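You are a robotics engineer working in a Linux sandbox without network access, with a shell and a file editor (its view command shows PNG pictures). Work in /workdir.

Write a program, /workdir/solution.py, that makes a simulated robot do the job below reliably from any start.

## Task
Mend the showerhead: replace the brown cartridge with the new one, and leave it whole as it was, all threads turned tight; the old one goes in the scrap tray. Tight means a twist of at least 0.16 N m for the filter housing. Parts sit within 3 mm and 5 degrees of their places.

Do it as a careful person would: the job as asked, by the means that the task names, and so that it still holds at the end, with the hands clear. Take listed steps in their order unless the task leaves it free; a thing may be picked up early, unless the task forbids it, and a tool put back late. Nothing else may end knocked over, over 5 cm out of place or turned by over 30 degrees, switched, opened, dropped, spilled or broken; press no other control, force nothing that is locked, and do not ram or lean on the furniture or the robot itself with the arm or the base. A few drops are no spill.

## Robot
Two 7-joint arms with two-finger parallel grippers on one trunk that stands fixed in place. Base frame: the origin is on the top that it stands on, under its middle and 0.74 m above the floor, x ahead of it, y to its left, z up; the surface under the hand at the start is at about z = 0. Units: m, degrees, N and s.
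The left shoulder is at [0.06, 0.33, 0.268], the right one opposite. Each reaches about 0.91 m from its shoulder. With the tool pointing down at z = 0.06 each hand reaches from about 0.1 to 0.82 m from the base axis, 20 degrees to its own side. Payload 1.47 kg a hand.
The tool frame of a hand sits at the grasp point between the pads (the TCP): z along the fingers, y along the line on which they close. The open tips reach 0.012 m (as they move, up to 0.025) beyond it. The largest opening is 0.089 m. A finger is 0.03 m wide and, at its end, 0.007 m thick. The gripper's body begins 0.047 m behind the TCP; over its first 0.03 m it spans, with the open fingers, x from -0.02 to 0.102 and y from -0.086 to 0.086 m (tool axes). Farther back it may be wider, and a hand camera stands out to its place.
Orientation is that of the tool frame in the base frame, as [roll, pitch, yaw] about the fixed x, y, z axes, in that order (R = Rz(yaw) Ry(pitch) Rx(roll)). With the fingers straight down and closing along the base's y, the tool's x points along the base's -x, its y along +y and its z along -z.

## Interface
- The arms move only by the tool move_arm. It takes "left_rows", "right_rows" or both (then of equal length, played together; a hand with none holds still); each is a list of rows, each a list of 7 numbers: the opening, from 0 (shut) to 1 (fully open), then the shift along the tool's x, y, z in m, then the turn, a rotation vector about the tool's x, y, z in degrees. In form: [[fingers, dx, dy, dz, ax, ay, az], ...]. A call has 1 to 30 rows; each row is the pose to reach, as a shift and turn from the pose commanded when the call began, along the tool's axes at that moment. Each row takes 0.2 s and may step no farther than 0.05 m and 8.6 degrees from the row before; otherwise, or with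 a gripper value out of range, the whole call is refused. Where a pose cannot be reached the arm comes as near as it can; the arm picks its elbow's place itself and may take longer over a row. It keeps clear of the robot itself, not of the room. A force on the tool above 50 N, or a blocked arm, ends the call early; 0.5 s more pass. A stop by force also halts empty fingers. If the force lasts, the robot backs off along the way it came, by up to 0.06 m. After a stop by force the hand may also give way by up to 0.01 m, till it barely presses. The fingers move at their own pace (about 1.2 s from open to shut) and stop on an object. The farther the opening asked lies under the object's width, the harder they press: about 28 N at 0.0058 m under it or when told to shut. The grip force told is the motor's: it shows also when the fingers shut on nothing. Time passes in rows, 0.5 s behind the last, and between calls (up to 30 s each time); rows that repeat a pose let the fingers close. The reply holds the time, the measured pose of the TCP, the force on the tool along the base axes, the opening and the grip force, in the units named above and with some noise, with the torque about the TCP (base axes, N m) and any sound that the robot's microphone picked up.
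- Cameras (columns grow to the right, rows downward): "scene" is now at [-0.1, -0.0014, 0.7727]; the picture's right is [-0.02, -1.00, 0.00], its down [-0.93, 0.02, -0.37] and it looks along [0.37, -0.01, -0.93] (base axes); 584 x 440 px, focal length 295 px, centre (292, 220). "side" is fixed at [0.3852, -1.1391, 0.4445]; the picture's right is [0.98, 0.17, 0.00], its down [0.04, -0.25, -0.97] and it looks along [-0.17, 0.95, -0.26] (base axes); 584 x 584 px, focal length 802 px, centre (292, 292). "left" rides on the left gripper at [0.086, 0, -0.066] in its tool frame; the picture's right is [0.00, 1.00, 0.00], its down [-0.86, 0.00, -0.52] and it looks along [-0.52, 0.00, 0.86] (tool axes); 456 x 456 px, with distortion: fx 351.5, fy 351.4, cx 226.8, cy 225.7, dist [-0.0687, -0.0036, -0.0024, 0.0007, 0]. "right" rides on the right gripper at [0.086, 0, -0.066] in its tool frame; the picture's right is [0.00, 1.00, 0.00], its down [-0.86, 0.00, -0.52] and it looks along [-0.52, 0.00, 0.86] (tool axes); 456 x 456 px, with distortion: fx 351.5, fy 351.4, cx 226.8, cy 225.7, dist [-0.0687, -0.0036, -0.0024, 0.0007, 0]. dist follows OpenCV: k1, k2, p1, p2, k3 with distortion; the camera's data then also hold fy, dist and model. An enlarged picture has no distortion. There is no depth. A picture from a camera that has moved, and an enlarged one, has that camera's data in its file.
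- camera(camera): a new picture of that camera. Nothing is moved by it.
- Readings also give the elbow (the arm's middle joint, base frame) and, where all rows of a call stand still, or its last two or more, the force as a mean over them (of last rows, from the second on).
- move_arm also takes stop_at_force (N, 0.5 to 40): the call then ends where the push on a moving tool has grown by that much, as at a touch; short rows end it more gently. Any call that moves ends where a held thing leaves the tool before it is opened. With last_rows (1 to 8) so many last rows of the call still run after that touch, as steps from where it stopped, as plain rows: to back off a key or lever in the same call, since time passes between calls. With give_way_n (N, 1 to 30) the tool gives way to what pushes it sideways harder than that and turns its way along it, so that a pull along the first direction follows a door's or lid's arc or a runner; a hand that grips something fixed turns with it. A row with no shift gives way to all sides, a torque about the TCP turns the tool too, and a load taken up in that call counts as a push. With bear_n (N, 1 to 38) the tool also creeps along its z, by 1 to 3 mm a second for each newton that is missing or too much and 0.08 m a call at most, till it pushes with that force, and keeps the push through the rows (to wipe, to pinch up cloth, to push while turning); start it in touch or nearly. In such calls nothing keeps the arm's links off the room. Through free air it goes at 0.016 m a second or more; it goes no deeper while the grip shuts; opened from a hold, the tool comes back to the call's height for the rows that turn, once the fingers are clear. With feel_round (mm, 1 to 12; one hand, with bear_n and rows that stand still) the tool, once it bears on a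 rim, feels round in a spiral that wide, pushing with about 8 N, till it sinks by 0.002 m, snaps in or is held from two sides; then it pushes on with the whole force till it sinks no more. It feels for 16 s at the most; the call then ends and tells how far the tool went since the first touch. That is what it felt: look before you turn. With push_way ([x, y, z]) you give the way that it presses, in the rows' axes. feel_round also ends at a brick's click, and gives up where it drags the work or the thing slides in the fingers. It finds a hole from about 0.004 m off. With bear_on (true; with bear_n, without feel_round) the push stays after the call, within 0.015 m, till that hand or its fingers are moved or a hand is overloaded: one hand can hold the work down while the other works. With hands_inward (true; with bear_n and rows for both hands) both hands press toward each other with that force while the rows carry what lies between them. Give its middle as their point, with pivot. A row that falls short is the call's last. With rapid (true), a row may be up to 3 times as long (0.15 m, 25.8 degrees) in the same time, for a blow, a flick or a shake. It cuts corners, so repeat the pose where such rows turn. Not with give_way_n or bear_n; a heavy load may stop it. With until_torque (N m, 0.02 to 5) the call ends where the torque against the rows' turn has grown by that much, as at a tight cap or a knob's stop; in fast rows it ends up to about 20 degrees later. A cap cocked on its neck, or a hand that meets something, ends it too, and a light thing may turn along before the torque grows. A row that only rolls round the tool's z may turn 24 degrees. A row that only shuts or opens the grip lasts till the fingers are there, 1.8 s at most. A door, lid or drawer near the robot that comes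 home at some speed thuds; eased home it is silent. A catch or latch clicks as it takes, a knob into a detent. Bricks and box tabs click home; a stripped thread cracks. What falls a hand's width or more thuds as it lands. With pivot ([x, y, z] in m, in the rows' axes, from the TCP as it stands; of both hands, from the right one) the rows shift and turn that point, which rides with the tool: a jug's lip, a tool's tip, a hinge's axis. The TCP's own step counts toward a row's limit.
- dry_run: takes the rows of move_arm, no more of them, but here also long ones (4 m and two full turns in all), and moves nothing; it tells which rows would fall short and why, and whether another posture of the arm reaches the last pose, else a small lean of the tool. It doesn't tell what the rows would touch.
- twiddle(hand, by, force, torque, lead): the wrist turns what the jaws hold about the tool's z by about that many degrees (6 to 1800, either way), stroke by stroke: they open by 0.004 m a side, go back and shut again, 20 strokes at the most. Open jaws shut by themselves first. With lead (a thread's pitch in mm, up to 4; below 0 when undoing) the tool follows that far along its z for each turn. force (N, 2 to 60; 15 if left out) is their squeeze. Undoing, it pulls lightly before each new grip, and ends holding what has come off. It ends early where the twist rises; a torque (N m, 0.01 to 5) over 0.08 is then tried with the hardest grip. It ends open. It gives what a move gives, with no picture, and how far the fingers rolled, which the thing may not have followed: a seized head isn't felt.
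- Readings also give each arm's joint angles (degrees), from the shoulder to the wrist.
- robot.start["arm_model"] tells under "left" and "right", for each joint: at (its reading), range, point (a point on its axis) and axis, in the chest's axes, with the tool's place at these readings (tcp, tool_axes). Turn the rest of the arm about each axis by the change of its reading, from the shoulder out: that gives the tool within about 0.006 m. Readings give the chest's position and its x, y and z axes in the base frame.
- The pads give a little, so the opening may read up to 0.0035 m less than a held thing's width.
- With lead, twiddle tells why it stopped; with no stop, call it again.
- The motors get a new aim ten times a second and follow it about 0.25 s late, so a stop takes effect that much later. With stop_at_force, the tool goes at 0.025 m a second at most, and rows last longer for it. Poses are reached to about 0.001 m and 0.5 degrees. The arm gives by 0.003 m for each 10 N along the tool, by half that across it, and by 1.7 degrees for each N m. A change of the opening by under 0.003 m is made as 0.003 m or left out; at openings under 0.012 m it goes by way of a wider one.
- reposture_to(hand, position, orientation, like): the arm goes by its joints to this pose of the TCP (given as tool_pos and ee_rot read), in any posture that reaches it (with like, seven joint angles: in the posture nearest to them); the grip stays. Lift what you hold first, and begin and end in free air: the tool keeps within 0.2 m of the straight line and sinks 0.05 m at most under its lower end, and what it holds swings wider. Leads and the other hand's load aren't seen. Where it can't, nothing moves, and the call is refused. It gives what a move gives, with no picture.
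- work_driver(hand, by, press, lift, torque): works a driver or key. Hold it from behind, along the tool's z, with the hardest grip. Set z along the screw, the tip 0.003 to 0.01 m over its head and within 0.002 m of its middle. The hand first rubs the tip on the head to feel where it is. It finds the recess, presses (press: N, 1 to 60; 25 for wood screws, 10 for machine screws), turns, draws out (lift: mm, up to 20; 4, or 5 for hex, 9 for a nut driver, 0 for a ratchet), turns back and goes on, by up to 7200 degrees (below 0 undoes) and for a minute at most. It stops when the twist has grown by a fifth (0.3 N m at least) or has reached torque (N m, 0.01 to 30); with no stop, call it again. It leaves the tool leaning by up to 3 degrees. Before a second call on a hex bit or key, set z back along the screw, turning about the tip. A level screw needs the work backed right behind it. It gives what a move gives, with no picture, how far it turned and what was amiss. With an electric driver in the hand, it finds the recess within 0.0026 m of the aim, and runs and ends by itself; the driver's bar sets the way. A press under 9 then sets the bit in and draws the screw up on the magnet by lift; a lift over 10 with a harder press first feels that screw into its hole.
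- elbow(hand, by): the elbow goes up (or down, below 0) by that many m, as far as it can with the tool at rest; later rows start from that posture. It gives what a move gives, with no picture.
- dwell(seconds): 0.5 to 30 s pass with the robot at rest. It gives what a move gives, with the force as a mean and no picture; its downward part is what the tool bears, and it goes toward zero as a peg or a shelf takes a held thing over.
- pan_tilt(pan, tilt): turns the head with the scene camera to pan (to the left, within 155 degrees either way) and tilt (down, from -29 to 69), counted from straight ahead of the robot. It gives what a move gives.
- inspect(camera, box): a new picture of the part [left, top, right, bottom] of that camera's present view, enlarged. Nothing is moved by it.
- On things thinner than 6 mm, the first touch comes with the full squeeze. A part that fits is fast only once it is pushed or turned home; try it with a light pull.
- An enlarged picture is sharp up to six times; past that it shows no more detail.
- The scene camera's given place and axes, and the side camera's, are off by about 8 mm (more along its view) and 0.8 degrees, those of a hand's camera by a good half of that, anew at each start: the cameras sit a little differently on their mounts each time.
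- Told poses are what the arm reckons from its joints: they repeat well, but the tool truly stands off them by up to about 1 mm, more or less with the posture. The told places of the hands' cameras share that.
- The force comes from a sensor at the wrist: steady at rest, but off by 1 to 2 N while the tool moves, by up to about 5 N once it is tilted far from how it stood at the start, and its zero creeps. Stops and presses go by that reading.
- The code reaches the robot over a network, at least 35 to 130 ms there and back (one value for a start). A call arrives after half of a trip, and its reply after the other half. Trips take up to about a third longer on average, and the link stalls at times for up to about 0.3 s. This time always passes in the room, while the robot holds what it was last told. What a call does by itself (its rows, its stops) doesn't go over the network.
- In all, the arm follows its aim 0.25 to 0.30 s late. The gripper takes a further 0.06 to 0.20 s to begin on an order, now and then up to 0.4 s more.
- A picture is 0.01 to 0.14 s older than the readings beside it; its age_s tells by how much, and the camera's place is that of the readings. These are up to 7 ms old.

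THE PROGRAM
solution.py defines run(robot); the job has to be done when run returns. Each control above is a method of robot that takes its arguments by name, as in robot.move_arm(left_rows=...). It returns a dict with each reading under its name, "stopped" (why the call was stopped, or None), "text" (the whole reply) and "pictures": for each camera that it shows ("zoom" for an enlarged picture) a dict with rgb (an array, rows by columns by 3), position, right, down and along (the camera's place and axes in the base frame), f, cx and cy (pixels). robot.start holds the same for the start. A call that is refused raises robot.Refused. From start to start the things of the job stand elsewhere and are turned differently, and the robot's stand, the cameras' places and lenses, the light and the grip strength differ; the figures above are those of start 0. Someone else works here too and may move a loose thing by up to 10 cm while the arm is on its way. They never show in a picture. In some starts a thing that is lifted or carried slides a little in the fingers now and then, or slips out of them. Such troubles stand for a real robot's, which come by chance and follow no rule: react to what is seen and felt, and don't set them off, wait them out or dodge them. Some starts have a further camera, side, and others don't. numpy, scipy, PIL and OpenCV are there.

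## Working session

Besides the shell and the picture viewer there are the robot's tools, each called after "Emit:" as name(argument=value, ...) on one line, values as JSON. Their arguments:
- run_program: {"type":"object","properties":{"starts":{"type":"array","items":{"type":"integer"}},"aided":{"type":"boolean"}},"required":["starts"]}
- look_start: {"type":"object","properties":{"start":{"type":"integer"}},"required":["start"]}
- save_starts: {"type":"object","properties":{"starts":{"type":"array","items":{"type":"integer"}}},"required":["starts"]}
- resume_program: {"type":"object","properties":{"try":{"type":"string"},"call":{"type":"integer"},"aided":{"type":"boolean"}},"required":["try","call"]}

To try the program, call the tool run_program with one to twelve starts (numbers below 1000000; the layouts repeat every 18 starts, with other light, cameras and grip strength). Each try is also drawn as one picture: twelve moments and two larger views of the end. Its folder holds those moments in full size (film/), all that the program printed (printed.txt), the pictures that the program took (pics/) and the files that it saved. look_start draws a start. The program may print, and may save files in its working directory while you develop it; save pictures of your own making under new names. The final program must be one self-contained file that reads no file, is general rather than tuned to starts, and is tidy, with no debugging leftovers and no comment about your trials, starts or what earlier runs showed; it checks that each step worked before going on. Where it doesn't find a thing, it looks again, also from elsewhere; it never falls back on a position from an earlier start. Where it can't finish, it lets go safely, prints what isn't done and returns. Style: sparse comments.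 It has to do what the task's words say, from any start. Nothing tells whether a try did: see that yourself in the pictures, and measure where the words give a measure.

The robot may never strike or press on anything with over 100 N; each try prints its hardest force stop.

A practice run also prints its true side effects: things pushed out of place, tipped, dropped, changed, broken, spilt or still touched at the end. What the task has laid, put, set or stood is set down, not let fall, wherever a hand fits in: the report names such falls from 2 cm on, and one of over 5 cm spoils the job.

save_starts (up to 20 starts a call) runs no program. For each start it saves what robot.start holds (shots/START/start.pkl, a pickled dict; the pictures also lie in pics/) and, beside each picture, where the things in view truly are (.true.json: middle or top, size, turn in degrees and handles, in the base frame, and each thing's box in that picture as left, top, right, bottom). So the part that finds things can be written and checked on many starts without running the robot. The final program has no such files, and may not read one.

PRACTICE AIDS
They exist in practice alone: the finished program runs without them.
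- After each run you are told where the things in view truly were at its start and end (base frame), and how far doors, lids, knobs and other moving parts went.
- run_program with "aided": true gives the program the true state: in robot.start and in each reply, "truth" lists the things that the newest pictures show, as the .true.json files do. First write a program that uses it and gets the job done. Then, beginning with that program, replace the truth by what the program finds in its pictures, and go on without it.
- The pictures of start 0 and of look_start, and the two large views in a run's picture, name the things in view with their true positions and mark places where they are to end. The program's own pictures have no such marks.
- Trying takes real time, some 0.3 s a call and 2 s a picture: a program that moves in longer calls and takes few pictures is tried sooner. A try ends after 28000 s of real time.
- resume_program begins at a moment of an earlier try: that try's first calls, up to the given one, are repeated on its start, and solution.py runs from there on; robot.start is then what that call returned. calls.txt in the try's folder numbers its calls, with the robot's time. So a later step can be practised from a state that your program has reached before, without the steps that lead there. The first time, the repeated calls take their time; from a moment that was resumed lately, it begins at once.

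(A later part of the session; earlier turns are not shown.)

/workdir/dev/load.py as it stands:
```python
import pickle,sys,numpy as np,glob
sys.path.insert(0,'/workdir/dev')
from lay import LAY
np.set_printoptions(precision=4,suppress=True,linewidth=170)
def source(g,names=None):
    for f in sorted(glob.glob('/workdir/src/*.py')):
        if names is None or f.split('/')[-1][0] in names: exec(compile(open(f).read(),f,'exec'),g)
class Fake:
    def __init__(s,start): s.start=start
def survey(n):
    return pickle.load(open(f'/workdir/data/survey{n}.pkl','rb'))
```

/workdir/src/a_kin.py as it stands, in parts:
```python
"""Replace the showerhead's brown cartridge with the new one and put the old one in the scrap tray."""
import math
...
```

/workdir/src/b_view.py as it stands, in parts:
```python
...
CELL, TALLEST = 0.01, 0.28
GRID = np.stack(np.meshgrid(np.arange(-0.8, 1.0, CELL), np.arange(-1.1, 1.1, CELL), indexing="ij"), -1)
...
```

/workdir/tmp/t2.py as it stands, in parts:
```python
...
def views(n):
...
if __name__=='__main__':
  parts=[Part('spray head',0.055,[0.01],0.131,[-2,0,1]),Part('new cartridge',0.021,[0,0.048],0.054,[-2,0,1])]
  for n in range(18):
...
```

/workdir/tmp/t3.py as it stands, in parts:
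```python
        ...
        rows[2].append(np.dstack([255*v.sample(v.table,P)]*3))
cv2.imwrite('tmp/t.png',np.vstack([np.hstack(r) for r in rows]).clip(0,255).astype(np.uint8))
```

```bash
cd /workdir && cat > tmp/t7.py <<'E'
import sys; sys.path.insert(0,'tmp')
from t2 import *
ims=[]
for n in range(18):
    V,room,st=views(n); h=np.where(room.top,room.height,0.28)
    im=cv2.applyColorMap(np.uint8(h/0.28*255),cv2.COLORMAP_JET); im[h==0]=255
    im=cv2.resize(im,None,fx=3,fy=3,interpolation=cv2.INTER_NEAREST)
    for k,r in(('spray head',0.055),('new cartridge',0.021),('scrap tray',0.09)):
        c=(np.array(LAY[n][k])-GRID[0,0])/CELL*3+1.5; cv2.circle(im,(int(c[1]),int(c[0])),int(r*300),(0,0,0),1)
    im=im[::-1,::-1][130:360,110:550].copy(); cv2.putText(im,str(n),(5,220),0,0.6,(0,255,0),2); ims.append(im)
cv2.imwrite('tmp/t.png',np.vstack([np.hstack(ims[i:i+3]) for i in range(0,18,3)]))
E
python tmp/t7.py
```

```text
(no output)
```

View /workdir/tmp/t.png

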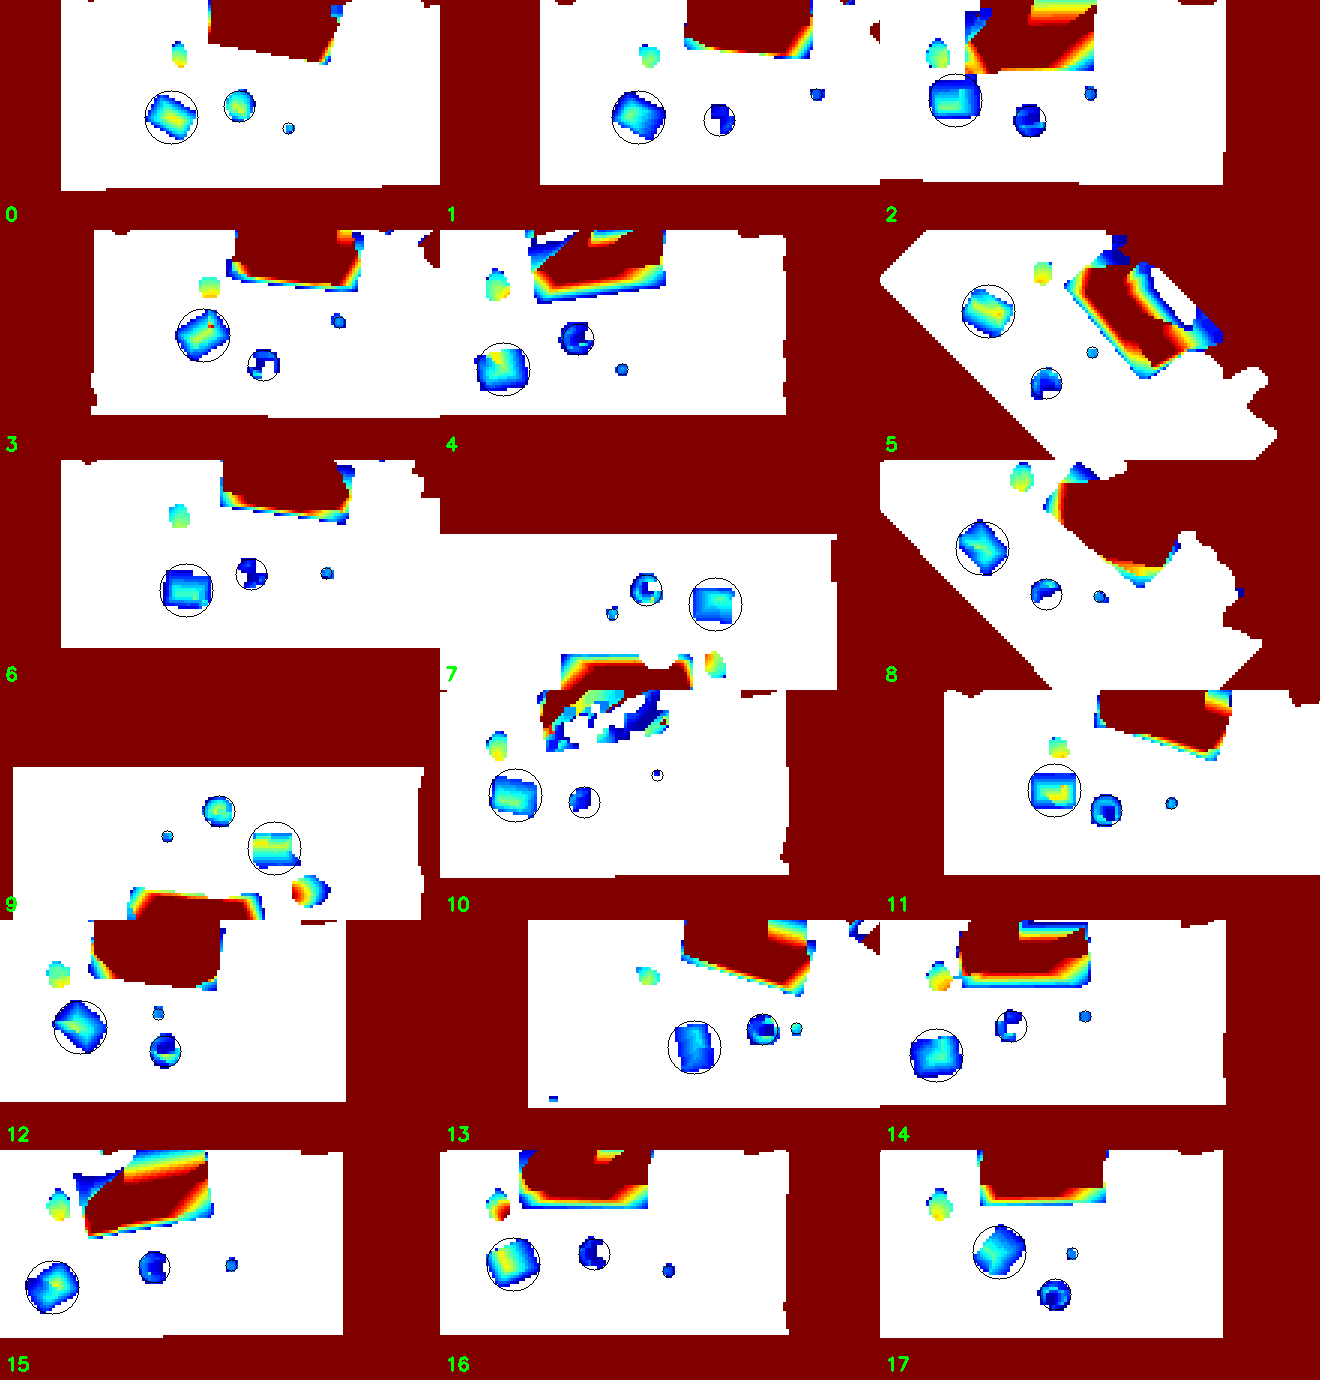

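```bash
cd /workdir && cat > tmp/t8.py <<'E'
import sys; sys.path.insert(0,'tmp')
from t2 import *
ims=[]
for n in (10,5,4):
    V,room,st=views(n)
    for v in V[5:11]:
        im=v.rgb[...,::-1].copy(); e=cv2.erode(v.table*(1-v.hidden),np.ones((5,5)))>0; im[e]=im[e]*0.6+[0,100,0]; ims.append(cv2.resize(im,(260,260),interpolation=cv2.INTER_AREA))
cv2.imwrite('tmp/t.png',np.vstack([np.hstack(ims[i:i+6]) for i in range(0,18,6)]).clip(0,255).astype(np.uint8))
for n in range(18):
    V,room,st=views(n); o=''
    for s in('left','right'):
        for v in [v for v in V if v.name==s][:2]:
            pale=v.tint[(v.tint[...,2]>0.25)&(v.tint[...,0]<-0.08)]
            o+=' %s tone %5.2f %5.2f %4.1f pale %5.2f;'%(s[0],*(v.tone-v.tint)[0,0],np.median(pale[:,0]) if len(pale) else 0)
    print(n,o)
E
python tmp/t8.py
```

```text
0  l tone  0.14  0.01  4.7 pale -0.31; l tone  0.14  0.01  4.9 pale -0.27; r tone  0.07  0.00  4.9 pale -0.38; r tone  0.05  0.00  5.0 pale -0.30;
1  l tone  0.19  0.02  4.9 pale -0.26; l tone  0.15  0.02  5.1 pale -0.33; r tone  0.20  0.04  4.8 pale -0.29; r tone  0.22  0.04  4.9 pale -0.31;
2  l tone  0.17  0.05  5.1 pale -0.29; l tone  0.17  0.05  5.0 pale -0.29; r tone  0.14  0.02  4.9 pale -0.37; r tone  0.13  0.02  5.0 pale -0.34;
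3  l tone  0.11  0.02  5.0 pale -0.26; r tone  0.09  0.03  4.9 pale -0.29; r tone  0.09  0.02  4.9 pale -0.29;
4  l tone  0.11  0.02  5.0 pale -0.26; l tone  0.12  0.02  5.0 pale -0.27; r tone  0.21  0.03  5.0 pale -0.37; r tone  0.20  0.03  5.0 pale -0.34;
5  l tone  0.16  0.01  5.0 pale -0.28; l tone  0.21  0.02  4.9 pale -0.39;
6  l tone  0.05  0.04  4.8 pale -0.25; l tone  0.04  0.04  4.8 pale -0.30; r tone  0.11  0.06  4.7 pale -0.31; r tone  0.11  0.06  4.9 pale -0.37;
7  l tone  0.17  0.04  4.9 pale -0.37; l tone  0.15  0.03  5.0 pale -0.36; r tone  0.11  0.04  4.9 pale -0.34; r tone  0.15  0.04  4.7 pale -0.28;
8  l tone  0.12  0.05  5.0 pale -0.26; l tone  0.16  0.06  5.0 pale -0.38;
9  l tone  0.19  0.05  4.8 pale -0.38; l tone  0.22  0.05  4.8 pale -0.28; r tone  0.17  0.06  4.9 pale -0.25; r tone  0.18  0.06  4.9 pale -0.37;
10  l tone  0.09  0.01  5.2 pale -0.11; l tone  0.09  0.00  5.3 pale -0.09; r tone  0.13  0.00  5.0 pale -0.37; r tone  0.12  0.00  5.1 pale -0.31;
11  l tone  0.23  0.06  5.1 pale -0.24; l tone  0.21  0.06  5.1 pale -0.26; r tone  0.14  0.02  4.8 pale -0.39; r tone  0.10  0.02  5.0 pale -0.29;
12  l tone  0.10  0.02  4.8 pale -0.30; l tone  0.13  0.02  4.6 pale -0.32; r tone  0.18  0.07  4.8 pale -0.37; r tone  0.18  0.07  4.9 pale -0.37;
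13  l tone  0.30  0.05  5.0 pale -0.26; l tone  0.28  0.04  5.0 pale -0.36; r tone  0.26  0.05  5.0 pale -0.31; r tone  0.29  0.06  4.9 pale -0.33;
14  l tone  0.25  0.05  5.1 pale -0.26; l tone  0.27  0.04  5.0 pale -0.28; r tone  0.13  0.04  5.0 pale -0.37; r tone  0.12  0.04  5.0 pale -0.34;
15  l tone  0.17  0.04  4.8 pale -0.32; l tone  0.16  0.04  4.8 pale -0.32; r tone  0.19  0.05  4.8 pale -0.38; r tone  0.18  0.05  5.0 pale -0.37;
16  l tone  0.08  0.01  5.0 pale -0.29; l tone  0.09  0.01  5.0 pale -0.30; r tone  0.13  0.04  4.9 pale -0.37; r tone  0.12  0.04  5.1 pale -0.34;
17  l tone  0.16  0.05  5.0 pale -0.29; l tone  0.16  0.04  5.1 pale -0.29; r tone  0.21  0.05  4.9 pale -0.38; r tone  0.19  0.04  5.1 pale -0.34;
```

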